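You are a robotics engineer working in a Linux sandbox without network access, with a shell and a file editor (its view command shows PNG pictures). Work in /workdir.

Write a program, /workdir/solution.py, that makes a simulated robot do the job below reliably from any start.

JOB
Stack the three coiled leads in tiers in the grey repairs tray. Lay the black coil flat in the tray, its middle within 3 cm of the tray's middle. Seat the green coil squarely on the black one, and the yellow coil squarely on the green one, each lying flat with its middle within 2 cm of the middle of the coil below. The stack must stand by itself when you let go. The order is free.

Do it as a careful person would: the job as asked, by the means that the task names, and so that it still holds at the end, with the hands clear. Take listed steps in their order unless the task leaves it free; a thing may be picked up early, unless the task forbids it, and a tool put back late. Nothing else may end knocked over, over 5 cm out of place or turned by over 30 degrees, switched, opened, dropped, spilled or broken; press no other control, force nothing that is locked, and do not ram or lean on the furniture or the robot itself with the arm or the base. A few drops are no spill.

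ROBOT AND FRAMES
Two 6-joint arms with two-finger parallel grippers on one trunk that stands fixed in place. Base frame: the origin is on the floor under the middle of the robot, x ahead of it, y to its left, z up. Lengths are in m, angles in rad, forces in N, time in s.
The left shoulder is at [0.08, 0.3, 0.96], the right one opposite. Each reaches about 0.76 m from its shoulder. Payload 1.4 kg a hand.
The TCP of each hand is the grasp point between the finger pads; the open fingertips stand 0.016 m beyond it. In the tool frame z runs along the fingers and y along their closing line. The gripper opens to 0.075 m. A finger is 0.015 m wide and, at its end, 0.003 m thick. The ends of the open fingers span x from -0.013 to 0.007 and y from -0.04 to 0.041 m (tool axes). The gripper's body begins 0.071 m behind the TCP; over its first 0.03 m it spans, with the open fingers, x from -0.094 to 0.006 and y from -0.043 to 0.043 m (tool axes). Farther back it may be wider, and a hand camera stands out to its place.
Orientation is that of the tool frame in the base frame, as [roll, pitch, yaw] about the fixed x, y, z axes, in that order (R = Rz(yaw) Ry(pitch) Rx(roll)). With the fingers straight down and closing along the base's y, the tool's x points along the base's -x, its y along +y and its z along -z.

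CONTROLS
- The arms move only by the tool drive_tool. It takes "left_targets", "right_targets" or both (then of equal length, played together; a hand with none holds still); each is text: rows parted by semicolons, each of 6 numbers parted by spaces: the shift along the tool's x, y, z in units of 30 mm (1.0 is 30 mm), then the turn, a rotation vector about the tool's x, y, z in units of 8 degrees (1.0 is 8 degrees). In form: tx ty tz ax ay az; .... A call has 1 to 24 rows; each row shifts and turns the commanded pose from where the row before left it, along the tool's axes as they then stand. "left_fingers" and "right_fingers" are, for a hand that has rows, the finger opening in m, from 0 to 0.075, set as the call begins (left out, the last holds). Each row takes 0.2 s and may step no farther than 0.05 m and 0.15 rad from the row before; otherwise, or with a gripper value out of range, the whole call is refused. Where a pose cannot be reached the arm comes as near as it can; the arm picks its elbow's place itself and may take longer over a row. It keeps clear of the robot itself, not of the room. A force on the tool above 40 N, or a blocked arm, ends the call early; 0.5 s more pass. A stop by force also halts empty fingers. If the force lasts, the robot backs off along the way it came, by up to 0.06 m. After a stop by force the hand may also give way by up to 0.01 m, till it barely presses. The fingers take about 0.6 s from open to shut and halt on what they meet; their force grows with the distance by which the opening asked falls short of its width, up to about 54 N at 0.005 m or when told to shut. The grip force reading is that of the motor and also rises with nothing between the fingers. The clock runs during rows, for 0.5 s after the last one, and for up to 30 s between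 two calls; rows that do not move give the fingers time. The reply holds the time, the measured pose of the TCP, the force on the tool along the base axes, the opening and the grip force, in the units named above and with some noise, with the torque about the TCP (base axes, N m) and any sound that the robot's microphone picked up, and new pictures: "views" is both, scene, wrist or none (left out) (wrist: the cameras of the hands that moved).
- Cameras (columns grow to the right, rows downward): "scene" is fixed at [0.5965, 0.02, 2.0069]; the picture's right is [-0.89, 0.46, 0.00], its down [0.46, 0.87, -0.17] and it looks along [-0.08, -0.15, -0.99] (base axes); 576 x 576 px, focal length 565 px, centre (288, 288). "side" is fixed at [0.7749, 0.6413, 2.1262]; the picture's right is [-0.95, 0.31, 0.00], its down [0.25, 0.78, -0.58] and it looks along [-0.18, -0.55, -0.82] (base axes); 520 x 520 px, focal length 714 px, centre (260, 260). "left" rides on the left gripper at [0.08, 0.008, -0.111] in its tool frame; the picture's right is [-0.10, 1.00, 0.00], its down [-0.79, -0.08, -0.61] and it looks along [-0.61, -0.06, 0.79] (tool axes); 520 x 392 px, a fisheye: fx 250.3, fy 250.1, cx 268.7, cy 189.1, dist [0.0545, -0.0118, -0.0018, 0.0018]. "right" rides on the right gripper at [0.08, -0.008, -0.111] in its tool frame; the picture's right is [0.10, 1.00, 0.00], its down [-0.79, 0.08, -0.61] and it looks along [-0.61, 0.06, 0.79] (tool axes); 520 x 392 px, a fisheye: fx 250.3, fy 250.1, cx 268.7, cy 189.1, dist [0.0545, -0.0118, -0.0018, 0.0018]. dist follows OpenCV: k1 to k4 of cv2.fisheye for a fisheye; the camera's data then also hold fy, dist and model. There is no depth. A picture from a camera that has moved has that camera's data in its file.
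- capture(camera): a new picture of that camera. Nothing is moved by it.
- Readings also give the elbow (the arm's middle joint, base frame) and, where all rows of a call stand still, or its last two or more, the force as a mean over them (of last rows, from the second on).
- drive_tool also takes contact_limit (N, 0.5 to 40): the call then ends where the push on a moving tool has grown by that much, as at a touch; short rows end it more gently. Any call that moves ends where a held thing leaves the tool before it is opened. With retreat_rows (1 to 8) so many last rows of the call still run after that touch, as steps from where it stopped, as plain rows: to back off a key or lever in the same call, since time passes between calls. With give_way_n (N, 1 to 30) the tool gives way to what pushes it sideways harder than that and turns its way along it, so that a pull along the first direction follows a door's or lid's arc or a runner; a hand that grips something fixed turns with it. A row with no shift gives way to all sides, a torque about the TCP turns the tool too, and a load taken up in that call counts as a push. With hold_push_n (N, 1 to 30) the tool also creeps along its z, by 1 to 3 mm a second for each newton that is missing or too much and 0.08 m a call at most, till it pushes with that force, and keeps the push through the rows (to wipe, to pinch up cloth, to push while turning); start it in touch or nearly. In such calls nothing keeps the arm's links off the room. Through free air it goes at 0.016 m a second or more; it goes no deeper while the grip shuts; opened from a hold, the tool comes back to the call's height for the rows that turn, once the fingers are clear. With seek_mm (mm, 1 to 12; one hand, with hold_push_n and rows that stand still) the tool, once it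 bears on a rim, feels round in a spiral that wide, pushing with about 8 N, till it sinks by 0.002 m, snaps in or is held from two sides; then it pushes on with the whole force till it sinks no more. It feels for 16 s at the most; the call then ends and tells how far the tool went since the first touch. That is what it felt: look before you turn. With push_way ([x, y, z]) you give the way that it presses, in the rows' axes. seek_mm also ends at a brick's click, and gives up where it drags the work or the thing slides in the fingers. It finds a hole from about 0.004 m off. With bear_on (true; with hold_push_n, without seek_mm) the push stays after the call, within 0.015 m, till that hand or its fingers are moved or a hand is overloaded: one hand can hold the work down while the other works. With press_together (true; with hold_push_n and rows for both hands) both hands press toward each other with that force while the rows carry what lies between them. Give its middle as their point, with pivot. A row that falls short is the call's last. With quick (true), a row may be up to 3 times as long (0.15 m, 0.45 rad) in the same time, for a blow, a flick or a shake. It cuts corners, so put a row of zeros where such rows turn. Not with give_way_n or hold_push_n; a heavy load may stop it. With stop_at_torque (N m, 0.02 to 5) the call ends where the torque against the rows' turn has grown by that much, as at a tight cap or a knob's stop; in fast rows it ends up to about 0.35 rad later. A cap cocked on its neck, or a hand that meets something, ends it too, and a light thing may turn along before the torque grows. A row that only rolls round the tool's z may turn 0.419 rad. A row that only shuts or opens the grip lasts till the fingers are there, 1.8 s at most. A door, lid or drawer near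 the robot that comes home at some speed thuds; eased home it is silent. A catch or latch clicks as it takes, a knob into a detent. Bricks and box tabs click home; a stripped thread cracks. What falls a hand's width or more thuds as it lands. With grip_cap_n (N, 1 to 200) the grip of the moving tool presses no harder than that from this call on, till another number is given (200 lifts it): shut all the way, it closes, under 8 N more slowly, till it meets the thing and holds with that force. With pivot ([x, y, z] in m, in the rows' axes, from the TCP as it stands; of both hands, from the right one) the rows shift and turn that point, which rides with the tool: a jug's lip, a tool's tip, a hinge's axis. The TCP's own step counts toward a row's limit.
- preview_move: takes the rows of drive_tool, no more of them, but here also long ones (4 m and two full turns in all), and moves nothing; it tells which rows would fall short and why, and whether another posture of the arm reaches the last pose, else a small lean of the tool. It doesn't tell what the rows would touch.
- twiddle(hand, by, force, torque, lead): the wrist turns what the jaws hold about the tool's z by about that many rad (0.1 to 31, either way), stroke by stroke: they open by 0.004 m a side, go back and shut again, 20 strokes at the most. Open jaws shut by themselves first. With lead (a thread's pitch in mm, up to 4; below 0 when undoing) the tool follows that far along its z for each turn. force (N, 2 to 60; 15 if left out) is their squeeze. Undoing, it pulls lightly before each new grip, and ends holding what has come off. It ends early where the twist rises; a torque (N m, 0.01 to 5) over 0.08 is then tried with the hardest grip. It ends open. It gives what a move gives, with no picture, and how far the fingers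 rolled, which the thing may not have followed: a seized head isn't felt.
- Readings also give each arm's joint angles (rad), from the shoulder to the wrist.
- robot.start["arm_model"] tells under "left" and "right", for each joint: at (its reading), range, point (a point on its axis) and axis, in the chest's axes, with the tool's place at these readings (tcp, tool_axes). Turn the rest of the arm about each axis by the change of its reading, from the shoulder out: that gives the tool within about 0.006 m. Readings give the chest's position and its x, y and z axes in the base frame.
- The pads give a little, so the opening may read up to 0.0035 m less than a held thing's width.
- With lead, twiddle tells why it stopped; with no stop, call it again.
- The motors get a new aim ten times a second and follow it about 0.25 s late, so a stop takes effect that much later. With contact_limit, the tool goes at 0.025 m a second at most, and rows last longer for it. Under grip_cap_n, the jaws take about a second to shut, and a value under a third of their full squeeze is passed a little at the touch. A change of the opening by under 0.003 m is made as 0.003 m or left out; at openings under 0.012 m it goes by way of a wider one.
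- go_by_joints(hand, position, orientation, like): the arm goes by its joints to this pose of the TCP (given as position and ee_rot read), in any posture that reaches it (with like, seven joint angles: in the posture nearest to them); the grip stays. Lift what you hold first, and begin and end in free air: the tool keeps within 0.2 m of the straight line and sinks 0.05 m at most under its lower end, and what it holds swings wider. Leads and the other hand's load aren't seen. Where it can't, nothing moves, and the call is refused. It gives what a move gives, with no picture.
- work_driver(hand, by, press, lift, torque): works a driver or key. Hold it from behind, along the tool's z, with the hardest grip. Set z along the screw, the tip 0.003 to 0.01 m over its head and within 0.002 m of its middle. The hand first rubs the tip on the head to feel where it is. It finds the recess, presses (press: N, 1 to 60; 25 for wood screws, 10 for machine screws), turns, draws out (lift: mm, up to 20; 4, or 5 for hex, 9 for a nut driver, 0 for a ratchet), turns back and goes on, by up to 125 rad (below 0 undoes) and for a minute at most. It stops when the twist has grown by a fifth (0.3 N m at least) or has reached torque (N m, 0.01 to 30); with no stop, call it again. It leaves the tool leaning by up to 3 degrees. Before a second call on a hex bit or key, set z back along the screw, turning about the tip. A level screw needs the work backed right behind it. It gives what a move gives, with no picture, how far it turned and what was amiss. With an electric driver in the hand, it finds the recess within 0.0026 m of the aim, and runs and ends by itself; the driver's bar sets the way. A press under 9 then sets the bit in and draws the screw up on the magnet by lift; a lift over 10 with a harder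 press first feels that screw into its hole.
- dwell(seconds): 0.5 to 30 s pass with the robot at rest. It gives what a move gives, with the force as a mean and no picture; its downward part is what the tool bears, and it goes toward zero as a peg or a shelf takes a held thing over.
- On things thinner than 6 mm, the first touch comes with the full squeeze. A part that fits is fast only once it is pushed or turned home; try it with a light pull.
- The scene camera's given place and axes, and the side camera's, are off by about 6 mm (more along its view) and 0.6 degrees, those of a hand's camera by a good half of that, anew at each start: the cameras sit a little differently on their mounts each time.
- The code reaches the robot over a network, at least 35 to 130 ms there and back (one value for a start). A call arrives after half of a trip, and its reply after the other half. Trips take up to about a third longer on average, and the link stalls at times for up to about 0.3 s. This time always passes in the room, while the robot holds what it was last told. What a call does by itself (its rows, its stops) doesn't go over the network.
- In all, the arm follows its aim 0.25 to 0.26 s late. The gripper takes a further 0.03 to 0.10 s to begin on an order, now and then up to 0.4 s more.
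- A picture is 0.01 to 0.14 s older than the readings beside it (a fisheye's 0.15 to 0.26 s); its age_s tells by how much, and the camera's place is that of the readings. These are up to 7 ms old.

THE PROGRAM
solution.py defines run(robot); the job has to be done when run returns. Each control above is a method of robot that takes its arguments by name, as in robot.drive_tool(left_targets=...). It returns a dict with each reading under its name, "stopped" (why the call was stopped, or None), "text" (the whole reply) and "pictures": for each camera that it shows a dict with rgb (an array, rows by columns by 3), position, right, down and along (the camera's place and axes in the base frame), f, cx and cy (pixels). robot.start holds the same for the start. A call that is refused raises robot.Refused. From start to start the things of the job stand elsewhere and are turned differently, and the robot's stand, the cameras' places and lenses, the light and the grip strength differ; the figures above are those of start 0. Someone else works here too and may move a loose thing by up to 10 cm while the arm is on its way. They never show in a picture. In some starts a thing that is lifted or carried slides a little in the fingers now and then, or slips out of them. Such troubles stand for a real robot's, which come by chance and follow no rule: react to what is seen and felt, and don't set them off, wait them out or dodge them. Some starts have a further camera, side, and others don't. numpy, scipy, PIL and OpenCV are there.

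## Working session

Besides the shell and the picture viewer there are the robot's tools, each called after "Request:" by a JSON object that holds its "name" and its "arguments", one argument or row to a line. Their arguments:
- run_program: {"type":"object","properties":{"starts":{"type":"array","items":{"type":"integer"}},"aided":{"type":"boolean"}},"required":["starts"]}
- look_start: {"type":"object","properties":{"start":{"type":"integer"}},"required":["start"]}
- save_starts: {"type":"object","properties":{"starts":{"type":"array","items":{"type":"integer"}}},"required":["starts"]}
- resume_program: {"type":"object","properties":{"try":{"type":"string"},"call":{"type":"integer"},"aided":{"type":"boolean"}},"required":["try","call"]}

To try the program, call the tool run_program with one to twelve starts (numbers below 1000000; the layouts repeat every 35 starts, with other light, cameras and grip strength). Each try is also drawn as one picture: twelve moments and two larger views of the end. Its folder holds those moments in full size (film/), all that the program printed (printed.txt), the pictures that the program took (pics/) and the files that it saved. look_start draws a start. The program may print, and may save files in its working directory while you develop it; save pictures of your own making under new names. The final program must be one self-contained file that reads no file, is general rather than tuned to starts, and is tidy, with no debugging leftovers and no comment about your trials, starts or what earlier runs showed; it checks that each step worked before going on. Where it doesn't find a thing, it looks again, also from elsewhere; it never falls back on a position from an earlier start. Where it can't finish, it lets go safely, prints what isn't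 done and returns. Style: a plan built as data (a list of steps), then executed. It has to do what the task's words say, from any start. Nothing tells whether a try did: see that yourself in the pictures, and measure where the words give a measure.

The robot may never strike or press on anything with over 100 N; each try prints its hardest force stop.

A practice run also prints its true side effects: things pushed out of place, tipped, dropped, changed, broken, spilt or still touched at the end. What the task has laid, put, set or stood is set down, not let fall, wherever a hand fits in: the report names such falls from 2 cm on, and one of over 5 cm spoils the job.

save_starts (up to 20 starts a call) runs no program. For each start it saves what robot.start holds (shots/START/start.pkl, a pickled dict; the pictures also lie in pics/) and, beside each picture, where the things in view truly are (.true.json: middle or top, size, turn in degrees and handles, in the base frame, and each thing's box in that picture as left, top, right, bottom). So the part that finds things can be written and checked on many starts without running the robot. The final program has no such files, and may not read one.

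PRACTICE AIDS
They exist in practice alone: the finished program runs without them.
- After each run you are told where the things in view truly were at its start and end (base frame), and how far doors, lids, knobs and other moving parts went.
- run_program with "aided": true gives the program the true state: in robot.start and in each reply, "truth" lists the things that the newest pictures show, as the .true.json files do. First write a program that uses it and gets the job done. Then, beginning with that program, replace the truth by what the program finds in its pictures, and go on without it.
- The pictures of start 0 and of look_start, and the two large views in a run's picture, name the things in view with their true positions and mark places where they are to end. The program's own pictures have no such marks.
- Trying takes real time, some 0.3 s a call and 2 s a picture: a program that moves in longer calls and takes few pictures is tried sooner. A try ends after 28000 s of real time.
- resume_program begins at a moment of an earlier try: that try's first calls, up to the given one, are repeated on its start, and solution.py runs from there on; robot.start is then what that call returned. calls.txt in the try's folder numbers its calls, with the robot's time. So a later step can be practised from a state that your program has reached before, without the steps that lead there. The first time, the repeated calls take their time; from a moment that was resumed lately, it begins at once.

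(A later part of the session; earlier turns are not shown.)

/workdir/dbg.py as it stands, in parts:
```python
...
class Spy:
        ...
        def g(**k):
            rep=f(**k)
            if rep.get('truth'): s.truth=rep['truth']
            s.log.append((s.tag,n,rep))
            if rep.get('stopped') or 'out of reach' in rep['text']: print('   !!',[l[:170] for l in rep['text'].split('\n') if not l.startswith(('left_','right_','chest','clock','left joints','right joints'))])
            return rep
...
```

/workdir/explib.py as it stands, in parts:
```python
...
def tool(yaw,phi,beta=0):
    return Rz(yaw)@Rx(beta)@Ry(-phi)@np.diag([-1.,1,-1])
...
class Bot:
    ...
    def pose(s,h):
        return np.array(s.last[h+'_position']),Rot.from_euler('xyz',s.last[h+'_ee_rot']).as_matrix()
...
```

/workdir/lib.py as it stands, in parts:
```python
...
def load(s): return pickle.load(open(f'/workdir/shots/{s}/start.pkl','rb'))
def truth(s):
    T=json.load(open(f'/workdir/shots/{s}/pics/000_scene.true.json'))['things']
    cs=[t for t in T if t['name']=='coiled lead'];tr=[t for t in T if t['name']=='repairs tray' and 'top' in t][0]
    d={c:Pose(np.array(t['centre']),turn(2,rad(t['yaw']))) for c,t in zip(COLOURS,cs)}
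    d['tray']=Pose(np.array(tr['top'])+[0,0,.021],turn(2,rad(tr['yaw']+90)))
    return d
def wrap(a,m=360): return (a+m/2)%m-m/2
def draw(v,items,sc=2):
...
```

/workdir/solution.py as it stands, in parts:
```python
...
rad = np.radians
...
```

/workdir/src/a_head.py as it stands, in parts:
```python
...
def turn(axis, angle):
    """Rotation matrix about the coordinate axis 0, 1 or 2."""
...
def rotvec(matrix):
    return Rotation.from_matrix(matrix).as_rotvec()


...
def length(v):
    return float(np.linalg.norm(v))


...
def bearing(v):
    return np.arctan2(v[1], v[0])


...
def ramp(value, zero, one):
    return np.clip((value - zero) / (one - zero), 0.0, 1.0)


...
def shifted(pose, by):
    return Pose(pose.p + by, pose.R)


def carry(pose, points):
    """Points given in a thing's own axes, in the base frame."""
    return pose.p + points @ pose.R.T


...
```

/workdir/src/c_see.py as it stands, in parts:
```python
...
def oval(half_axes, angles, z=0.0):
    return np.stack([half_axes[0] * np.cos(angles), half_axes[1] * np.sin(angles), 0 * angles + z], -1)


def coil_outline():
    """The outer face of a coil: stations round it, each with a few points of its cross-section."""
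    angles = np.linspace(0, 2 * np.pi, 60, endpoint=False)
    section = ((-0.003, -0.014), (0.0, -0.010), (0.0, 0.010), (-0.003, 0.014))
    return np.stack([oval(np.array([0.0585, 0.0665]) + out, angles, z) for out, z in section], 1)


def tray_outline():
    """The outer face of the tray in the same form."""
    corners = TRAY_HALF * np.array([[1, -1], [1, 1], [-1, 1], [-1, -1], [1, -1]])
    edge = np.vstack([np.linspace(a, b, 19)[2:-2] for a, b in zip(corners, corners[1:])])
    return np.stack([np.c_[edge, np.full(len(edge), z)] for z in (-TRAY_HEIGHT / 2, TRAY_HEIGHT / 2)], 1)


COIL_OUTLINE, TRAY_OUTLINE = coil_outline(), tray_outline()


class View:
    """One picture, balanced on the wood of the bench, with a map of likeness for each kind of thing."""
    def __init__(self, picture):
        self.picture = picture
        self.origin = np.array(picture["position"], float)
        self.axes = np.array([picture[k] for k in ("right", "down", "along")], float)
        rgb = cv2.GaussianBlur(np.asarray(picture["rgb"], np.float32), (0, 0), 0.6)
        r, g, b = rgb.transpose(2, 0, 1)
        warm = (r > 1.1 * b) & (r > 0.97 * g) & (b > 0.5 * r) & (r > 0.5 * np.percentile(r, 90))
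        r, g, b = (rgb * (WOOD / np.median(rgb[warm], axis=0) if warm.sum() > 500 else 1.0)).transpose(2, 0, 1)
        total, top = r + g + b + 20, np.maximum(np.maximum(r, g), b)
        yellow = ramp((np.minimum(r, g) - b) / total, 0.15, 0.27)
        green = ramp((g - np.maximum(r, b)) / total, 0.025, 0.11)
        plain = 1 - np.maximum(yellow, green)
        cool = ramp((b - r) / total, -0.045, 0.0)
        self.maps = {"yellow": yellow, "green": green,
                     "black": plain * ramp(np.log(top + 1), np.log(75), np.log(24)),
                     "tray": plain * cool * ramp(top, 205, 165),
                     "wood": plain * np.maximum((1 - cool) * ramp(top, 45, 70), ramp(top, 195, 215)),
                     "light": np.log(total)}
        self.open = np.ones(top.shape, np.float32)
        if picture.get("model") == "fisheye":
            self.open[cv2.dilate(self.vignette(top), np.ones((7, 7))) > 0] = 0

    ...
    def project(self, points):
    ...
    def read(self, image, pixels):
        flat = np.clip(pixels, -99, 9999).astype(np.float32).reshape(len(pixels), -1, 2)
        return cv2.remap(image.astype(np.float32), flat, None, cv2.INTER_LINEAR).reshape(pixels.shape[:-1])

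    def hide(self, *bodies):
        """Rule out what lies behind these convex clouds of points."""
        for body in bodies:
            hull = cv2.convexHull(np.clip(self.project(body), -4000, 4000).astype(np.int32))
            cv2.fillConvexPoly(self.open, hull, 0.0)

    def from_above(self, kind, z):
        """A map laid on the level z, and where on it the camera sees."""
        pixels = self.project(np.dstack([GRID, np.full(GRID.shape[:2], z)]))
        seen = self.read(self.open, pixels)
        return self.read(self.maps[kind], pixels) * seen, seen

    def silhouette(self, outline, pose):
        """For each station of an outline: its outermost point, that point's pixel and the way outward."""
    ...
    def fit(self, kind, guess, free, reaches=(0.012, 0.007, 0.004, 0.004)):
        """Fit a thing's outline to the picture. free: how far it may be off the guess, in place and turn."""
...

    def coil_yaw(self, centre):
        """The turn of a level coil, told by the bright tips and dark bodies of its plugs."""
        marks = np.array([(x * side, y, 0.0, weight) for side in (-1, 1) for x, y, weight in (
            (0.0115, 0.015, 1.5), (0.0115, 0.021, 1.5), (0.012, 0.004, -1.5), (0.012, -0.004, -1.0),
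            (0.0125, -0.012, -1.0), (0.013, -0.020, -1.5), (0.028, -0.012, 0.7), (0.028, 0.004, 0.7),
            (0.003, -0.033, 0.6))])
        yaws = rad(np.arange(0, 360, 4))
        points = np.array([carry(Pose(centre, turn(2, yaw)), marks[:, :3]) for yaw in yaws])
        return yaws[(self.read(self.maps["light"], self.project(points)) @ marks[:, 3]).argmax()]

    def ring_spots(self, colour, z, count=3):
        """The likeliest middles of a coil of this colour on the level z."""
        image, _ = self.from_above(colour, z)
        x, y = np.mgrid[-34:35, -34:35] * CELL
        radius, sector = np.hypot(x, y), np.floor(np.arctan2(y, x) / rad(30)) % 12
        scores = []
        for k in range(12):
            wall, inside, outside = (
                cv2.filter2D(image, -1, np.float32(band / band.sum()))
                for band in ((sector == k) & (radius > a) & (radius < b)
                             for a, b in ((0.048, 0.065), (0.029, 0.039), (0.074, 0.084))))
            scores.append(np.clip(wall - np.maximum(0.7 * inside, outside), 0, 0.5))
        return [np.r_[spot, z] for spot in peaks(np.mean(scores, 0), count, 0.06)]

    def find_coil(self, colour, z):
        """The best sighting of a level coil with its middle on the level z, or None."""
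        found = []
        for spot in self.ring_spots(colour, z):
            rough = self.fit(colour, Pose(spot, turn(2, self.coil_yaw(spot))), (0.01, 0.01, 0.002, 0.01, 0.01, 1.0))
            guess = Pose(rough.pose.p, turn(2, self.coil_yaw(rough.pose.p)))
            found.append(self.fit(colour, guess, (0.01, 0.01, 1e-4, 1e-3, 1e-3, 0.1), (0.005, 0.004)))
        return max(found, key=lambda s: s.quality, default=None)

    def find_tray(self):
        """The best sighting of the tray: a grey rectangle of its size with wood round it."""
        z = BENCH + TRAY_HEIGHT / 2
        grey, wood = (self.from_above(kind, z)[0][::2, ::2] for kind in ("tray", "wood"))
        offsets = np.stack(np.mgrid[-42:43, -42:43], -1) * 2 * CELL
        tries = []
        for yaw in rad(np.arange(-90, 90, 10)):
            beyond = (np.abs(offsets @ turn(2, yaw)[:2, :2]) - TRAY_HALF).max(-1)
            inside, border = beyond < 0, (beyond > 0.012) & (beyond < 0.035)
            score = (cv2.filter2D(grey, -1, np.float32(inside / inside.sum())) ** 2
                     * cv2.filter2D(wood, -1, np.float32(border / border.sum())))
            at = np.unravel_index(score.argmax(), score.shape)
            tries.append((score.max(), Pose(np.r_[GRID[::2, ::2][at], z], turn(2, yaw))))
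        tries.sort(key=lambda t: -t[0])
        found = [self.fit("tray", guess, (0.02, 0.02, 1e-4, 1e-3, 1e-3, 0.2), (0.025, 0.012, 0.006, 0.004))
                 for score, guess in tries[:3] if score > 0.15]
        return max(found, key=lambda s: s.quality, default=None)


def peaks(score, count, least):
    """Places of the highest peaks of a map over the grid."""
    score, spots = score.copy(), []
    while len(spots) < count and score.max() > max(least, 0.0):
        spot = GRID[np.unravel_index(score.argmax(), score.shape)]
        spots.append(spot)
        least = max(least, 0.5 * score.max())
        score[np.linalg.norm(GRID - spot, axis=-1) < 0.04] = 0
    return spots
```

View /workdir/v/t.png

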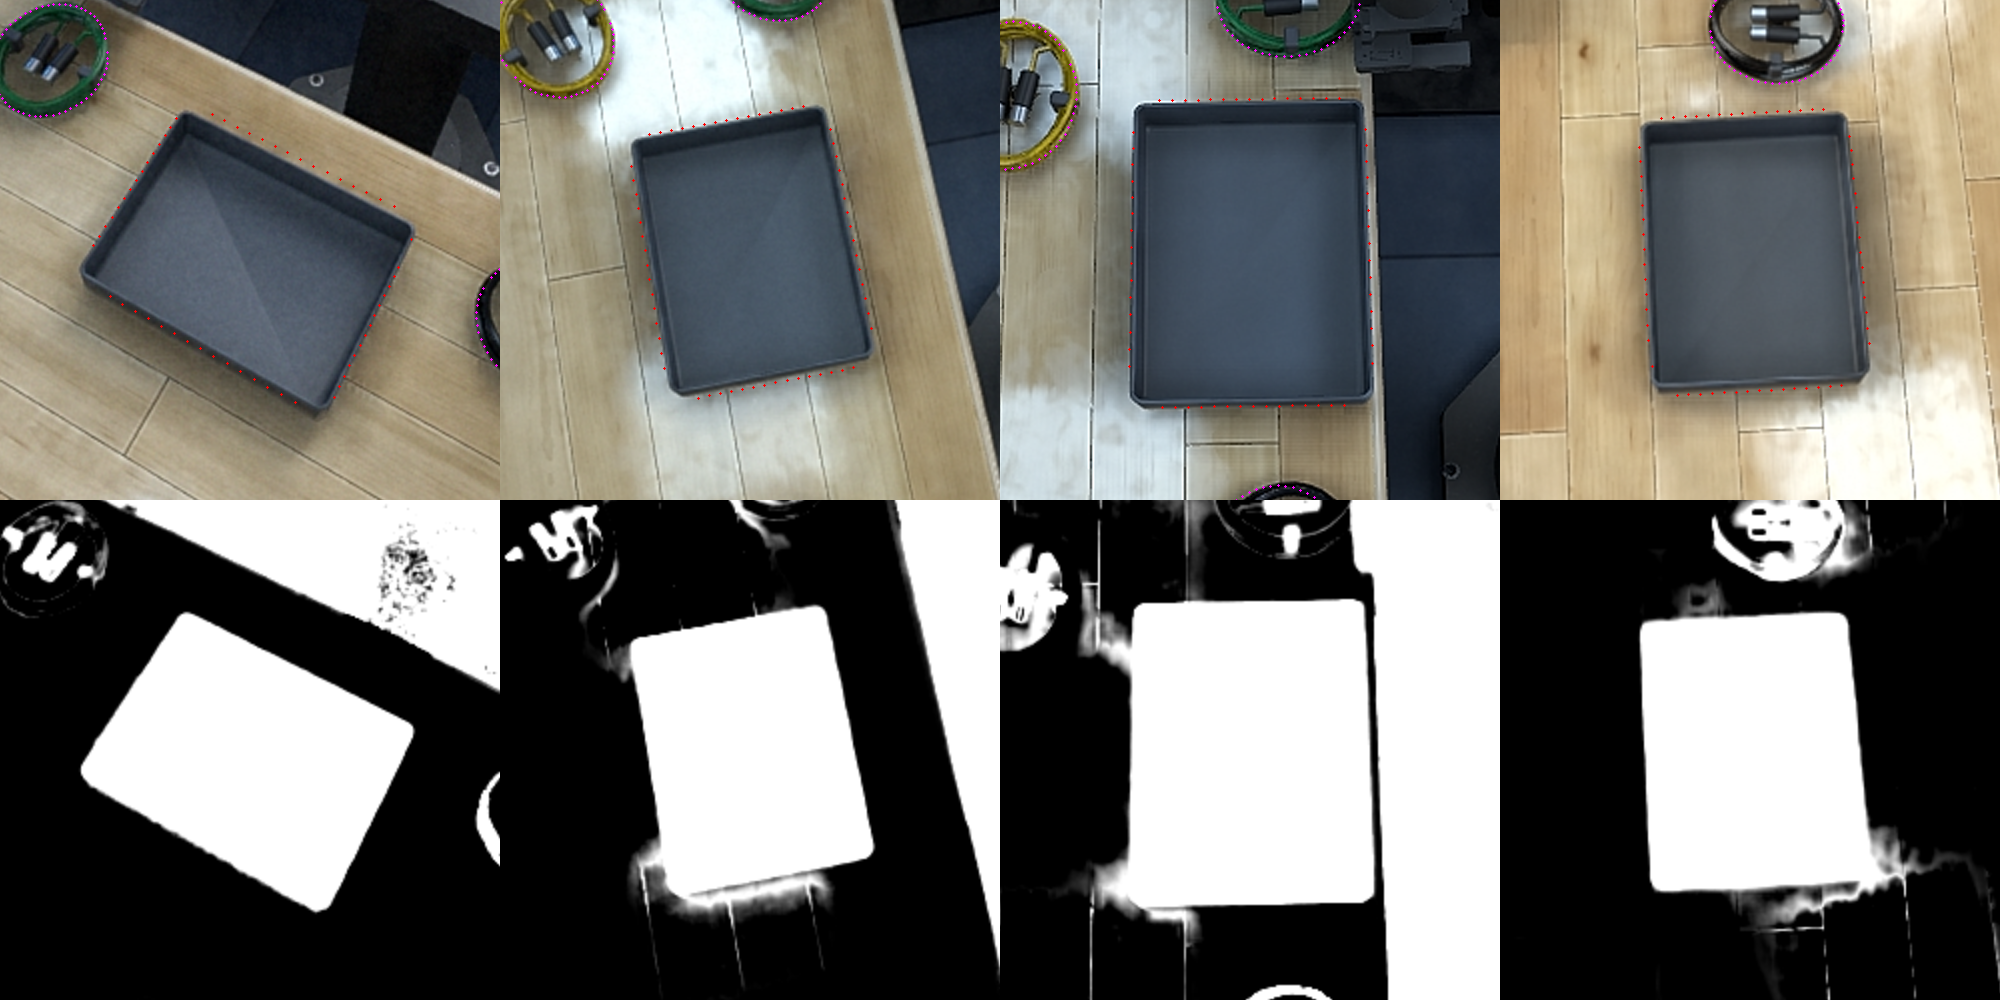

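```bash
cd /workdir; python - <<'E'
s=open('src/c_see.py').read()
s=s.replace('"tray": plain * cool * ramp(top, 205, 165),','"tray": plain * np.maximum(cool * ramp(top, 185, 115), ramp(top, 85, 50)),')
s=s.replace("(0.01, 0.01, 1e-4, 1e-3, 1e-3, 0.1), (0.005, 0.004)","(0.01, 0.01, 1e-4, 1e-3, 1e-3, 0.01), (0.005, 0.004)")
open('src/c_see.py','w').write(s)
E
cat > t1.py <<'E'
exec(open('lib.py').read())
cam=sys.argv[1];rows=[]
for s in range(40):
    d=load(s);T=truth(s);v=View(d['pictures'][cam])
    F={'tray':v.find_tray(),**{c:v.find_coil(c,.915) for c in COLOURS}}
    if any(f is None for f in F.values()): print(s,'missing',[k for k in F if F[k] is None]);continue
    A=np.array([T[k].p[:2] for k in F]);B=np.array([F[k].pose.p[:2] for k in F]);a=(A-A.mean(0))@[1,1j];b=(B-B.mean(0))@[1,1j]
    z=(b@a.conj())/(a@a.conj());res=np.abs(b-z*a)*1e3
    yaw=[wrap(np.degrees(bearing(F[k].pose.R[:,0])-bearing(T[k].R[:,0])),180 if k=='tray' else 360) for k in F];q=[F[k].quality for k in F]
    rows.append(np.r_[res,np.abs(yaw),q])
    if res.max()>3.5 or np.abs(yaw).max()>10 or min(q)<.7: print(s,res.round(1),np.round(yaw),np.round(q,2))
print(np.mean(rows,0).round(2))
E
python t1.py scene; python t1.py side
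```

```text
0 [0.5 0.6 0.7 0.8] [  0. -12.  -7.   4.] [1.   0.89 0.94 0.88]
2 [2.1 1.7 0.9 1.9] [-1. 38.  9. 14.] [1.   0.58 0.7  0.87]
5 [0.3 0.2 0.9 0.8] [ -0.  11.  -3. -13.] [1.   0.96 0.94 0.86]
6 [0.7 0.5 0.5 0.4] [ -0. -14. -10.   6.] [1.   0.86 0.94 0.92]
7 [1.  0.6 0.3 0.5] [ -0.   9. -13.  -4.] [0.99 0.92 0.9  0.92]
8 [1.1 0.4 0.6 0.5] [ 0.  1.  9. 12.] [0.97 0.96 0.92 0.81]
10 [0.6 0.4 0.4 0.8] [-0. -9. 13. -7.] [0.93 0.96 0.95 0.93]
11 [0.6 0.4 0.6 0.7] [ -1. -14.   3.  -6.] [1.   0.87 0.97 0.9 ]
12 [1.7 0.4 1.4 1. ] [  0. -14. -14. -12.] [0.98 0.93 0.91 0.84]
16 [1.3 0.7 0.2 0.6] [ -1.   9. -13. -12.] [0.99 0.92 0.96 0.94]
20 [0.5 0.4 0.5 0.5] [  1.   9. -18.   7.] [1.   0.87 0.89 0.86]
22 [1.1 0.9 1.2 1.4] [ -0. -63.   4. -12.] [0.96 0.53 0.97 0.86]
23 [0.7 0.4 0.6 0.3] [ -1.  11. -14.  14.] [0.99 0.92 0.89 0.86]
26 [0.4 0.  0.3 0.3] [ 1. 12.  2.  1.] [1.   0.84 0.95 0.86]
28 [451.7 252.7 136.3  77.9] [ -1.   7. -13.  -5.] [0.94 0.88 0.89 0.94]
30 [0.8 0.7 0.6 0.7] [  0.  -3. -11.  10.] [0.98 0.87 0.89 0.91]
31 [0.6 0.2 0.7 0.8] [  0. -14.   8. -11.] [0.98 0.87 0.96 0.86]
33 [0.8 0.1 0.9 0.8] [  0.  10. -11.  12.] [0.96 0.87 0.91 0.88]
35 [0.1 0.7 1.3 1.2] [  0.  -8.  -7. -12.] [0.96 0.87 0.9  0.93]
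36 [3.  1.2 2.2 0.4] [ -0.  -8. -10.  14.] [0.89 0.85 0.96 0.84]
37 [2.5 1.  1.  0.5] [  0. -14.  -3.  14.] [0.74 0.88 0.89 0.8 ]
38 [0.1 0.1 0.3 0.3] [  0.  -9.   8. -12.] [0.97 0.78 0.93 0.91]
39 [0.7 0.4 1.  0.6] [ -0.  11. -13. -13.] [0.98 0.99 0.93 0.9 ]
[12.35  6.95  4.13  2.67  0.36  9.93  7.87  7.49  0.96  0.87  0.92  0.89]
0 [1.8 1.  0.7 0.3] [  1.  -4. -15. -12.] [0.94 0.95 0.86 0.86]
1 [1.6 1.1 1.1 1.4] [  1. -80. -18.  18.] [0.96 0.4  0.95 0.89]
2 [1.8 0.8 1.4 0.5] [ -0. -14.   1.  14.] [0.7  0.98 0.97 0.94]
3 [2.  1.1 0.9 1.7] [ -0. -13. -12.   8.] [0.96 0.8  0.92 0.95]
4 [2.9 1.1 1.5 1.5] [  1.  11. -17.  -9.] [0.73 0.92 0.94 0.92]
5 [463.  209.6 133.3 124.2] [ -0.  -9. -15.  15.] [0.47 0.8  0.95 0.95]
6 [0.6 0.4 0.8 1.1] [  0.  14.  10. -10.] [0.97 0.97 0.98 0.83]
7 [2.1 0.6 1.5 0.9] [  1.  13. -17. -20.] [0.78 0.86 0.98 0.88]
8 [2.4 1.4 0.4 0.8] [  0.  13. -11. -12.] [0.85 0.8  0.92 0.79]
9 [1.2 0.9 0.3 0.5] [ -0.  13. -14.  -5.] [0.98 0.9  0.91 0.88]
10 [1.2 0.  0.9 1. ] [ 0. -5. 13. -7.] [0.97 0.9  0.93 0.97]
12 [1.9 1.2 2.1 2.6] [  0. -18.  14. -68.] [0.97 0.96 0.99 0.61]
13 [3.9 1.3 3.2 1.1] [-1. 14. 14. 12.] [0.62 0.67 0.89 0.9 ]
14 [0.6 0.5 0.7 0.6] [ -0. -12. -14.  14.] [0.99 0.89 0.92 0.89]
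15 [1.6 0.5 1.2 0.8] [-0. 11. 19. 19.] [0.97 0.9  0.67 0.92]
16 [2.8 2.5 2.1 2.9] [  0.  -3. -17.  48.] [0.91 0.65 0.64 0.62]
17 [462.3 209.1 117.4 149.2] [ -1.  12. -13. -12.] [0.53 0.83 0.89 0.83]
18 [1.1 0.4 1.  0.3] [ 0. 18.  9. 13.] [0.99 0.92 0.92 0.77]
19 [1.7 0.7 0.5 1.4] [-0.  4. 14. 16.] [0.93 0.87 0.98 0.92]
20 [472.8 189.4 140.2 144.4] [ -0.  61.   6. -13.] [0.47 0.61 0.93 0.93]
21 [0.7 0.4 0.3 0.1] [  0. -11.  -7.  -2.] [0.93 0.89 0.94 0.9 ]
22 [3.4 1.7 0.3 1.6] [ -0.  13.   4. -12.] [0.85 0.89 0.96 0.82]
23 [398.1 189.1 105.2 105.6] [  0.   3. -14.  14.] [0.67 0.92 0.86 0.75]
24 [1.2 1.  0.9 0.7] [ 0. -8. 15.  7.] [0.8  0.87 0.78 0.92]
25 [0.5 1.2 2.6 2.6] [  1. -20. -65.  19.] [0.93 0.72 0.68 0.82]
26 [1.9 1.6 1.6 1.9] [  0.  20. -14.  13.] [0.98 0.72 0.91 0.92]
27 [1.3 1.  0.9 1.4] [ 0.  2.  8. 77.] [0.97 0.94 0.94 0.57]
28 [1.1 0.8 1.3 0.8] [  1. -13. -45. -17.] [0.89 0.83 0.77 0.85]
29 [2.5 1.3 0.9 0.4] [ -0. -18.  -5. -15.] [0.92 0.97 0.97 0.87]
30 [0.9 2.7 5.7 5.2] [  0. -11. -11.  62.] [0.93 0.9  0.86 0.59]
31 [0.7 0.5 0.6 0.9] [ 0. -6. 12. -3.] [0.98 0.91 0.94 0.93]
32 [3.3 1.2 1.3 0.9] [  0. -11.  16.   7.] [0.48 0.89 0.87 0.81]
33 [1.4 1.3 2.2 1.4] [ -0.  18. -11.   4.] [0.98 0.89 0.93 0.93]
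34 [1.1 2.2 3.4 3.7] [-0. 11. -6. 33.] [0.99 0.99 0.94 0.36]
35 [0.5 0.4 0.1 0.2] [  0. -12.   5. -12.] [0.96 0.78 0.99 0.96]
36 [1.2 0.5 0.6 0.2] [  1. -76. -18.  18.] [0.94 0.45 0.95 0.93]
37 [0.7 1.6 2.4 2.4] [ -0. -10.  65.  10.] [0.62 0.86 0.67 0.48]
38 [2.5 1.2 1.3 0.2] [ -0. -13.   8.  12.] [0.85 0.78 0.87 0.94]
39 [1.4 1.1 1.1 1.6] [  0. -13.  -5. -13.] [0.95 0.83 0.96 0.94]
[46.35 20.86 13.61 14.23  0.33 15.93 14.86 17.49  0.86  0.84  0.9   0.84]
```

```bash
cd /workdir; cat > t4.py <<'E'
exec(open('lib.py').read())
D=[]
for cam in ('scene','side'):
  for s in range(40):
    d=load(s);T=truth(s);v=View(d['pictures'][cam])
    for c in COLOURS:
        f=v.find_coil(c,.915)
        D.append((cam,s,c,v,f.pose.p,bearing(T[c].R[:,0])))
x,y=np.mgrid[-18:19,-18:19]*.002;m=np.hypot(x,y)<.0345;x,y=x[m],y[m]
def tmpl(tip):
    ax=np.abs(np.abs(x)-.012)
    return np.where((ax<.008)&(y>-.024)&(y<.010),-1.,0)+np.where((ax<.006)&(y>.011)&(y<.026),tip,0)
yaws=rad(np.arange(0,360,3))
for tip in (.5,1):
 for dz in (-.006,-.002,.002,.006):
  w=tmpl(tip);w-=w.mean();P=np.array([np.c_[x,y,0*x+dz]@turn(2,a).T for a in yaws]);E={'scene':[],'side':[]}
  for cam,s,c,v,p,yaw in D:
    I=v.read(v.maps['light'],v.project(P+p));e=wrap(np.degrees(yaws[(I@w).argmax()]-yaw));E[cam].append(e)
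  print(tip,dz,[(np.percentile(np.abs(e),[50,90,100]).round(),int((np.abs(e)>20).sum())) for e in E.values()])
E
python t4.py
```

```text
0.5 -0.006 [(array([ 4., 11., 59.]), 1), (array([  8.,  19., 101.]), 11)]
0.5 -0.002 [(array([ 4., 11., 69.]), 3), (array([10., 18., 71.]), 8)]
0.5 0.002 [(array([ 3., 10., 66.]), 3), (array([10., 23., 67.]), 13)]
0.5 0.006 [(array([ 3., 13., 59.]), 9), (array([14., 57., 64.]), 39)]
1 -0.006 [(array([ 5., 12., 17.]), 0), (array([ 11.,  20., 104.]), 12)]
1 -0.002 [(array([ 4.,  9., 15.]), 0), (array([10., 16., 71.]), 5)]
1 0.002 [(array([ 3.,  8., 52.]), 1), (array([ 7., 13., 67.]), 3)]
1 0.006 [(array([ 3.,  9., 59.]), 6), (array([ 6., 18., 61.]), 11)]
```

```bash
cd /workdir; python - <<'E'
s=open('t4.py').read()
a=s.index('for tip in')
s=s[:a]+'''for tip in (.7,1,1.4):
 for dz in (-.002,.001):
  for o in (.002,.004):
   w=tmpl(tip);w-=w.mean();P=np.array([np.c_[x,y,0*x+dz]@turn(2,a).T for a in yaws]);E={'scene':[],'side':[]}
   for cam,s,c,v,p,yaw in D:
    S=np.max([v.read(v.maps['light'],v.project(P+p+[a,b,0]))@w for a in (-o,0,o) for b in (-o,0,o)],0);e=wrap(np.degrees(yaws[S.argmax()]-yaw));E[cam].append(e)
   print(tip,dz,o,[(np.percentile(np.abs(e),[50,90,100]).round(),int((np.abs(e)>20).sum())) for e in E.values()])
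'''
open('t4.py','w').write(s)
E
python t4.py
```

```text
0.7 -0.002 0.002 [(array([ 4., 12., 52.]), 1), (array([10., 15., 76.]), 5)]
0.7 -0.002 0.004 [(array([ 6., 14., 39.]), 1), (array([11., 16., 67.]), 4)]
0.7 0.001 0.002 [(array([ 4., 12., 55.]), 1), (array([10., 14., 73.]), 4)]
0.7 0.001 0.004 [(array([ 5., 13., 18.]), 0), (array([12., 16., 64.]), 2)]
1 -0.002 0.002 [(array([ 5., 12., 18.]), 0), (array([10., 16., 67.]), 5)]
1 -0.002 0.004 [(array([ 5., 14., 19.]), 0), (array([ 12.,  17., 113.]), 5)]
1 0.001 0.002 [(array([ 4., 12., 52.]), 1), (array([10., 15., 73.]), 3)]
1 0.001 0.004 [(array([ 6., 14., 18.]), 0), (array([12., 16., 64.]), 2)]
1.4 -0.002 0.002 [(array([ 4., 12., 18.]), 0), (array([12., 17., 67.]), 3)]
1.4 -0.002 0.004 [(array([ 5., 15., 19.]), 0), (array([ 13.,  17., 113.]), 4)]
1.4 0.001 0.002 [(array([ 5., 11., 18.]), 0), (array([ 9., 14., 70.]), 2)]
1.4 0.001 0.004 [(array([ 6., 14., 18.]), 0), (array([12., 16., 64.]), 1)]
```

```bash
cd /workdir; python - <<'E'
s=open('t4.py').read()
a=s.index('for tip in')
s=s[:a]+'''w=tmpl(1);w-=w.mean();w/=np.abs(w).sum();P=np.array([np.c_[x,y,0*x-.001]@turn(2,a).T for a in yaws])
ang=rad(np.arange(-24,25,3.));sw=np.where(np.abs(ang)<rad(7),-1.,0);sw-=sw.mean();sw=np.tile(sw,4);sw/=np.abs(sw).sum()
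for z in (.012,.016):
 for r in (.047,.050):
  for k in (0,.5,1,2):
   Q=np.vstack([oval((r+dr,r+dr+.008),ang+b,z) for b in (0,np.pi) for dr in (0,.003)]);Q=np.array([Q@turn(2,a).T for a in yaws]);E={'scene':[],'side':[]}
   for cam,s,c,v,p,yaw in D:
    S=v.read(v.maps['light'],v.project(P+p))@w+k*v.read(v.maps[c],v.project(Q+p))@sw;e=wrap(np.degrees(yaws[S.argmax()]-yaw));E[cam].append(e)
   print(z,r,k,[(np.percentile(np.abs(e),[50,90,100]).round(),int((np.abs(e)>20).sum())) for e in E.values()])
'''
open('t4.py','w').write(s)
E
python t4.py
```

```text
0.012 0.047 0 [(array([ 4.,  9., 15.]), 0), (array([10., 15., 68.]), 5)]
0.012 0.047 0.5 [(array([1., 3., 6.]), 0), (array([ 2.,  5., 74.]), 2)]
0.012 0.047 1 [(array([1., 2., 5.]), 0), (array([ 1.,  4., 74.]), 1)]
0.012 0.047 2 [(array([1., 2., 5.]), 0), (array([ 1.,  4., 74.]), 4)]
0.012 0.05 0 [(array([ 4.,  9., 15.]), 0), (array([10., 15., 68.]), 5)]
0.012 0.05 0.5 [(array([1., 3., 5.]), 0), (array([ 2.,  5., 77.]), 2)]
0.012 0.05 1 [(array([1., 2., 4.]), 0), (array([ 1.,  4., 10.]), 0)]
0.012 0.05 2 [(array([1., 2., 3.]), 0), (array([ 1.,  4., 49.]), 1)]
0.016 0.047 0 [(array([ 4.,  9., 15.]), 0), (array([10., 15., 68.]), 5)]
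0.016 0.047 0.5 [(array([1., 3., 6.]), 0), (array([ 2.,  8., 59.]), 5)]
0.016 0.047 1 [(array([1., 2., 4.]), 0), (array([ 2.,  5., 50.]), 2)]
0.016 0.047 2 [(array([1., 2., 5.]), 0), (array([ 1.,  4., 56.]), 4)]
0.016 0.05 0 [(array([ 4.,  9., 15.]), 0), (array([10., 15., 68.]), 5)]
0.016 0.05 0.5 [(array([1., 3., 4.]), 0), (array([ 3.,  9., 73.]), 5)]
0.016 0.05 1 [(array([1., 2., 4.]), 0), (array([ 2.,  6., 59.]), 4)]
0.016 0.05 2 [(array([1., 2., 4.]), 0), (array([ 1.,  7., 62.]), 7)]
```

```bash
cd /workdir; python - <<'E'
s=open('src/c_see.py').read()
a=s.index("    def coil_yaw(");b=s.index("    def ring_spots(")
s=s[:a]+'''    def search(self, colour, guess, span, free):
        """Try a coil's outline at all shifts within the span, and fit it from the best one."""
        points, _, out = self.silhouette(COIL_OUTLINE, guess)
        sideways = np.linspace(-span, span, 2 * int(span / 0.005) + 1)
        shifts = np.stack(np.meshgrid(sideways, sideways, [-0.008, 0.0, 0.008]), -1).reshape(-1, 1, 3)
        pixels = self.project(carry(guess, points) + shifts)
        step = out * 0.001 * self.picture["f"] / length(guess.p - self.origin)
        score = 0
        for mm in (2.5, 6.0):
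            inside, outside = pixels - mm * step, pixels + mm * step
            sight = self.read(self.open, inside) * self.read(self.open, outside)
            score += (sight * (self.read(self.maps[colour], inside) - self.read(self.maps[colour], outside))).sum(1)
        return self.fit(colour, shifted(guess, shifts[score.argmax(), 0]), free)

    def coil_yaw(self, colour, centre):
        """The turn of a level coil, told by its two plugs and by the straps that break its colour."""
        yaws = rad(np.arange(0, 360, 3))
        score = 0
        for kind, (points, weights) in (("light", PLUG_MARKS), (colour, STRAP_MARKS)):
            pixels = self.project(np.array([carry(Pose(centre, turn(2, yaw)), points) for yaw in yaws]))
            score += self.read(self.maps[kind], pixels) @ weights
        return yaws[score.argmax()]

'''+s[b:]
s=s.replace("self.coil_yaw(spot)","self.coil_yaw(colour, spot)").replace("self.coil_yaw(rough.pose.p)","self.coil_yaw(colour, rough.pose.p)")
s=s.replace('''COIL_OUTLINE, TRAY_OUTLINE = coil_outline(), tray_outline()
''','''def balanced(weights):
    return (weights - weights.mean()) / np.abs(weights - weights.mean()).sum()


def plug_marks():
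    """Points inside a coil, weighted for two dark plugs with bright tips."""
    x, y = np.mgrid[-17:18, -17:18].reshape(2, -1) * 0.002
    x, y = x[np.hypot(x, y) < 0.0345], y[np.hypot(x, y) < 0.0345]
    off = np.abs(np.abs(x) - 0.012)
    tips, bodies = (off < 0.006) & (y > 0.011) & (y < 0.026), (off < 0.008) & (y > -0.024) & (y < 0.01)
    return np.c_[x, y, 0 * x], balanced(1.0 * tips - bodies)


def strap_marks():
    """Points on a coil's top, weighted for a gap in its colour at either strap."""
    angles = rad(np.arange(-24.0, 25, 3))
    arcs = [oval((r, r + 0.008), angles + side, 0.012) for side in (0, np.pi) for r in (0.050, 0.053)]
    return np.vstack(arcs), balanced(np.tile(-1.0 * (np.abs(angles) < rad(7)), 4))


COIL_OUTLINE, TRAY_OUTLINE, PLUG_MARKS, STRAP_MARKS = coil_outline(), tray_outline(), plug_marks(), strap_marks()
''')
a=s.index("        grey, wood = (self.from_above");b=s.index("        offsets = np.stack")
s=s[:a]+'''        grey, black, wood = (self.from_above(kind, z)[0][::2, ::2] for kind in ("tray", "black", "wood"))
        grey = grey * (1 - 0.5 * black)
'''+s[b:]
a=s.index("        tries.sort(");b=s.index("def peaks")
s=s[:a]+'''        found = [(score, self.fit("tray", guess, (0.02, 0.02, 1e-4, 1e-3, 1e-3, 0.2), (0.025, 0.012, 0.006, 0.004)))
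                 for score, guess in sorted(tries, key=lambda t: -t[0])[:3]]
        score, best = max(found, key=lambda f: f[0] * f[1].quality)
        return best if score > 0.2 else None


'''+s[b:]
open('src/c_see.py','w').write(s)
E
python t1.py scene; python t1.py side | tail -12; python - <<'E'
import pickle
for r in ('003_start0','004_start35','006_start18','008_start3','009_start3'):
    try: L=pickle.load(open(f'/workdir/runs/{r}/log.pkl','rb'))
    except Exception as e: print(r,e);continue
    print(r,[(i,l[0],list(l[-1]['pictures'])[0][0]) for i,l in enumerate(L) if l[-1].get('pictures') and 'scene' not in l[-1]['pictures']])
E
```

```text
[1.04 0.58 0.67 0.61 0.35 0.92 1.02 1.09 0.96 0.89 0.93 0.9 ]
5 [462.9 209.7 133.3 123.9] [-0. -0. -1.  1.] [0.47 0.81 0.95 0.97]
13 [5.3 2.5 3.1 0.4] [-1. -5. -0.  1.] [0.62 0.66 0.96 0.91]
15 [2.  0.6 1.9 1.3] [-0. -1. -1.  1.] [0.97 0.94 0.7  0.94]
16 [300.9 231.  150.1 210.2] [  0. -40.  -2.   1.] [0.91 0.55 0.65 0.93]
20 [4.9 2.1 2.4 0.6] [-1. 18.  1. -1.] [0.66 0.82 0.96 0.92]
30 [0.6 2.9 5.7 5.2] [ 0. -2. -2.  2.] [0.93 0.93 0.89 0.88]
32 [3.1 0.9 1.3 1.5] [ 0. -0. -0.  5.] [0.48 0.92 0.89 0.8 ]
34 [1.3 2.2 3.6 3.9] [-0.  2. -3. 79.] [0.99 1.   0.94 0.3 ]
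37 [0.8 1.1 1.1 1.3] [-0. -0.  2. 10.] [0.62 0.81 0.87 0.49]
[20.68 11.95  8.22  9.37  0.33  3.1   1.2   3.42  0.88  0.88  0.92  0.88]
003_start0 [(4, 'look0:left', 'l'), (6, 'look0:side', 's'), (8, 'look1:left', 'l'), (14, 'hover:left', 'l'), (16, 'hover:side', 's'), (18, 'down1:left', 'l'), (21, 'down:left', 'l'), (22, 'down:side', 's'), (25, 'shut:left', 'l'), (29, 'lift:left', 'l'), (30, 'lift:side', 's')]
004_start35 [(5, 'hover:left', 'l'), (9, 'down:left', 'l'), (12, 'shut:left', 'l'), (24, 'loose:left', 'l'), (31, 'hover:left', 'l'), (35, 'down:left', 'l'), (38, 'shut:left', 'l'), (50, 'loose:left', 'l'), (57, 'hover:left', 'l'), (61, 'down:left', 'l'), (64, 'shut:left', 'l'), (76, 'loose:left', 'l'), (83, 'hover:left', 'l'), (87, 'down:left', 'l'), (90, 'shut:left', 'l'), (102, 'loose:left', 'l')]
006_start18 [(7, 'hover', 'r'), (12, 'down', 'r'), (18, 'drag', 'r'), (25, 'hover', 'r'), (30, 'down', 'r'), (36, 'drag', 'r'), (43, 'hover', 'r'), (48, 'down', 'r'), (54, 'drag', 'r')]
008_start3 [(7, 'hover', 'r'), (10, 'down', 'r'), (12, 'down', 'r'), (19, 'hover', 'r'), (22, 'down', 'r'), (24, 'down', 'r'), (31, 'hover', 'r'), (34, 'down', 'r'), (36, 'down', 'r'), (44, 'hover', 'r'), (47, 'down', 'r'), (49, 'down', 'r')]
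009_start3 [(10, 'down', 'r'), (12, 'down', 'r'), (20, 'down', 'r'), (22, 'down', 'r'), (32, 'down', 'r'), (34, 'down', 'r'), (44, 'down', 'r'), (46, 'down', 'r'), (57, 'down', 'r'), (59, 'down', 'r'), (70, 'down', 'r'), (72, 'down', 'r')]
```

```bash
cd /workdir; cat > src/b_arm.py <<'E'


# ---------------------------------------------------------------- arms

HANDS = ("left", "right")
ARM_BASE = {"left": np.array([0.06, 0.3, 0.96]), "right": np.array([0.06, -0.3, 0.96])}
SHOULDER_OUT, UPPER_ARM, WRIST_LINK = 0.02, 0.264, 0.074
FOREARM, FOREARM_BEND = np.hypot(0.245, 0.06), np.arctan2(0.06, 0.245)
WRIST_TO_TCP = np.array([0.044, 0.0, 0.1663])
FINGERTIP = 0.016
FINGERS_DOWN = np.diag([-1.0, 1.0, -1.0])
TOOL_AT_ZERO = np.array([[0.0, 0.0, 1.0], [0.0, 1.0, 0.0], [-1.0, 0.0, 0.0]])
JOINT_LOW = np.array([-2.5, -1.5, FOREARM_BEND + 0.12, -1.52, -1.52, -2.04])
JOINT_HIGH = np.array([2.5, 2.0, 3.0, 1.52, 1.52, 2.04])
FRICTION_LAG = np.array([0.0035, 0.0105, 0.008, 0.0065, 0.006, 0.005])


def block(xs, ys, zs):
    return np.stack(np.meshgrid(xs, ys, zs), -1).reshape(-1, 3)


def hand_parts(opening):
    """The hand as convex clouds of points in the tool frame: two fingers, the body and the camera."""
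    fingers = [np.vstack([block((back, 0.007), side * (opening / 2 + np.array([0, thick])), z) for z, back, thick in (
        (FINGERTIP, -0.008, 0.003), (-0.004, -0.016, 0.010), (-0.025, -0.037, 0.021), (-0.055, -0.067, 0.038))])
               for side in (-1, 1)]
    body = block((-0.094, -0.044, 0.006), (-0.055, 0.0, 0.055), (-0.065, -0.11, -0.16))
    camera = np.vstack([block((0.071, 0.105), (-0.025, 0.0, 0.025), (-0.104, -0.138)),
                        block((0.02, 0.037, 0.054), (-0.015, 0.015), -0.113)])
    return fingers + [body, camera]


def joints_for(hand, pose):
    """Joint angles for a tool pose; beyond reach the elbow comes out straight."""
    w = pose.p - pose.R @ WRIST_TO_TCP - ARM_BASE[hand]
    swing = bearing(w)
    m = turn(2, -swing) @ pose.R @ TOOL_AT_ZERO.T
    pitch = np.arctan2(-m[2, 0], m[0, 0])
    x = np.hypot(w[0], w[1]) - SHOULDER_OUT - WRIST_LINK * np.cos(pitch)
    z = w[2] + WRIST_LINK * np.sin(pitch)
    cosine = (x * x + z * z - UPPER_ARM ** 2 - FOREARM ** 2) / (2 * UPPER_ARM * FOREARM)
    bend = np.arccos(min(1.0, max(-1.0, cosine)))
    lift = np.arctan2(x, z) - np.arctan2(FOREARM * np.sin(bend), UPPER_ARM + FOREARM * np.cos(bend))
    elbow = bend + FOREARM_BEND
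    return np.array([swing, lift, elbow, pitch - lift - elbow + np.pi / 2,
                     np.arcsin(min(1.0, max(-1.0, m[1, 0]))), np.arctan2(-m[1, 2], m[1, 1])])


def pose_for(hand, q):
    """Tool pose at the given joint angles."""
    fore = q[1] + q[2] - FOREARM_BEND
    pitch = q[1] + q[2] + q[3] - np.pi / 2
    x = SHOULDER_OUT + UPPER_ARM * np.sin(q[1]) + FOREARM * np.sin(fore) + WRIST_LINK * np.cos(pitch)
    z = UPPER_ARM * np.cos(q[1]) + FOREARM * np.cos(fore) - WRIST_LINK * np.sin(pitch)
    R = turn(2, q[0]) @ turn(1, pitch) @ turn(2, q[4]) @ turn(0, q[5]) @ TOOL_AT_ZERO
    return Pose(ARM_BASE[hand] + turn(2, q[0]) @ [x, 0.0, z] + R @ WRIST_TO_TCP, R)


def slack(hand, pose):
    """How far (rad) the tightest joint stays from its end; below zero the pose is out of reach."""
    q = joints_for(hand, pose)
    return min((q - JOINT_LOW).min(), (JOINT_HIGH - q).min())
E
cat > t5.py <<'E'
exec(open('lib.py').read())
def toolpose(r,h): return Pose(np.array(r[h+'_position'],float),Rotation.from_euler('xyz',r[h+'_ee_rot']).as_matrix())
ims=[]
for run,h,col,idx in (('003_start0','left','black',(14,18,21,29)),('004_start35','left','black',(5,31,57,83)),('006_start18','right','yellow',(7,)),('008_start3','right','yellow',(7,19,31))):
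    L=pickle.load(open(f'runs/{run}/log.pkl','rb'))
    for i in idx:
        r=[l[-1] for l in L[:i] if h+'_position' in l[-1]][-1];tool=toolpose(r,h);w=r[h+'_grip_width']
        ts=[t for l in L[:i+1] for t in l[-1].get('truth',[]) if t['name']=='coiled lead' and length(np.array(t['centre'])-tool.p)<.14]
        t=ts[-1];g=Pose(np.array(t['centre']),turn(2,rad(t['yaw'])))
        v=View(L[i][-1]['pictures'][h]);v.hide(*[carry(tool,p) for p in hand_parts(w)[:3]])
        t0=time.time();f=v.search(col,shifted(g,[.012,-.015,0]),.035,(.01,.01,.008,.06,.06,.03))
        print(run,i,'err',((f.pose.p-g.p)*1e3).round(),np.degrees(rotvec(f.pose.R@g.R.T)).round(1),'q %.2f'%f.quality,t.get('tilt'),'%.2fs'%(time.time()-t0))
        ims.append(draw(v,[(col,g,(255,200,0)),(col,f.pose,(0,0,255))],1))
cv2.imwrite('v/t.png',np.vstack([np.hstack(ims[k:k+4]) for k in range(0,12,4)]))
E
python t5.py
```

```text
003_start0 14 err [ 3. -9.  3.] [-2.  -2.5  0.2] q 0.90 0 0.01s
003_start0 18 err [ 4. -9.  4.] [-3.2 -0.6  0.3] q 0.89 0 0.01s
003_start0 21 err [3. 3. 5.] [ 1.7  2.9 -0.2] q 0.71 0 0.01s
003_start0 29 err [ 4. -9.  4.] [-2.1  1.9  0.1] q 0.89 1 0.01s
004_start35 5 err [ -1. -13.   4.] [-2.2 -2.9  0.3] q 0.93 0 0.01s
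004_start35 31 err [ -1. -12.   8.] [-1.6 -2.7  0.2] q 0.96 0 0.01s
004_start35 57 err [ -2. -15.   7.] [-1.1 -3.7  0.4] q 0.98 0 0.01s
004_start35 83 err [ -3. -10.   8.] [-1.5 -3.2  0.3] q 0.93 0 0.01s
006_start18 7 err [-12. -25.  -8.] [0.3 0.2 0. ] q 0.18 0 0.01s
008_start3 7 err [-3. -6.  6.] [-0.4  0.2  0.1] q 0.92 0 0.01s
008_start3 19 err [-3. -5.  5.] [-0.5  0.2  0.1] q 0.94 0 0.01s
008_start3 31 err [-1. -5.  5.] [-1.3 -0.5  0.1] q 0.90 0 0.01s
```

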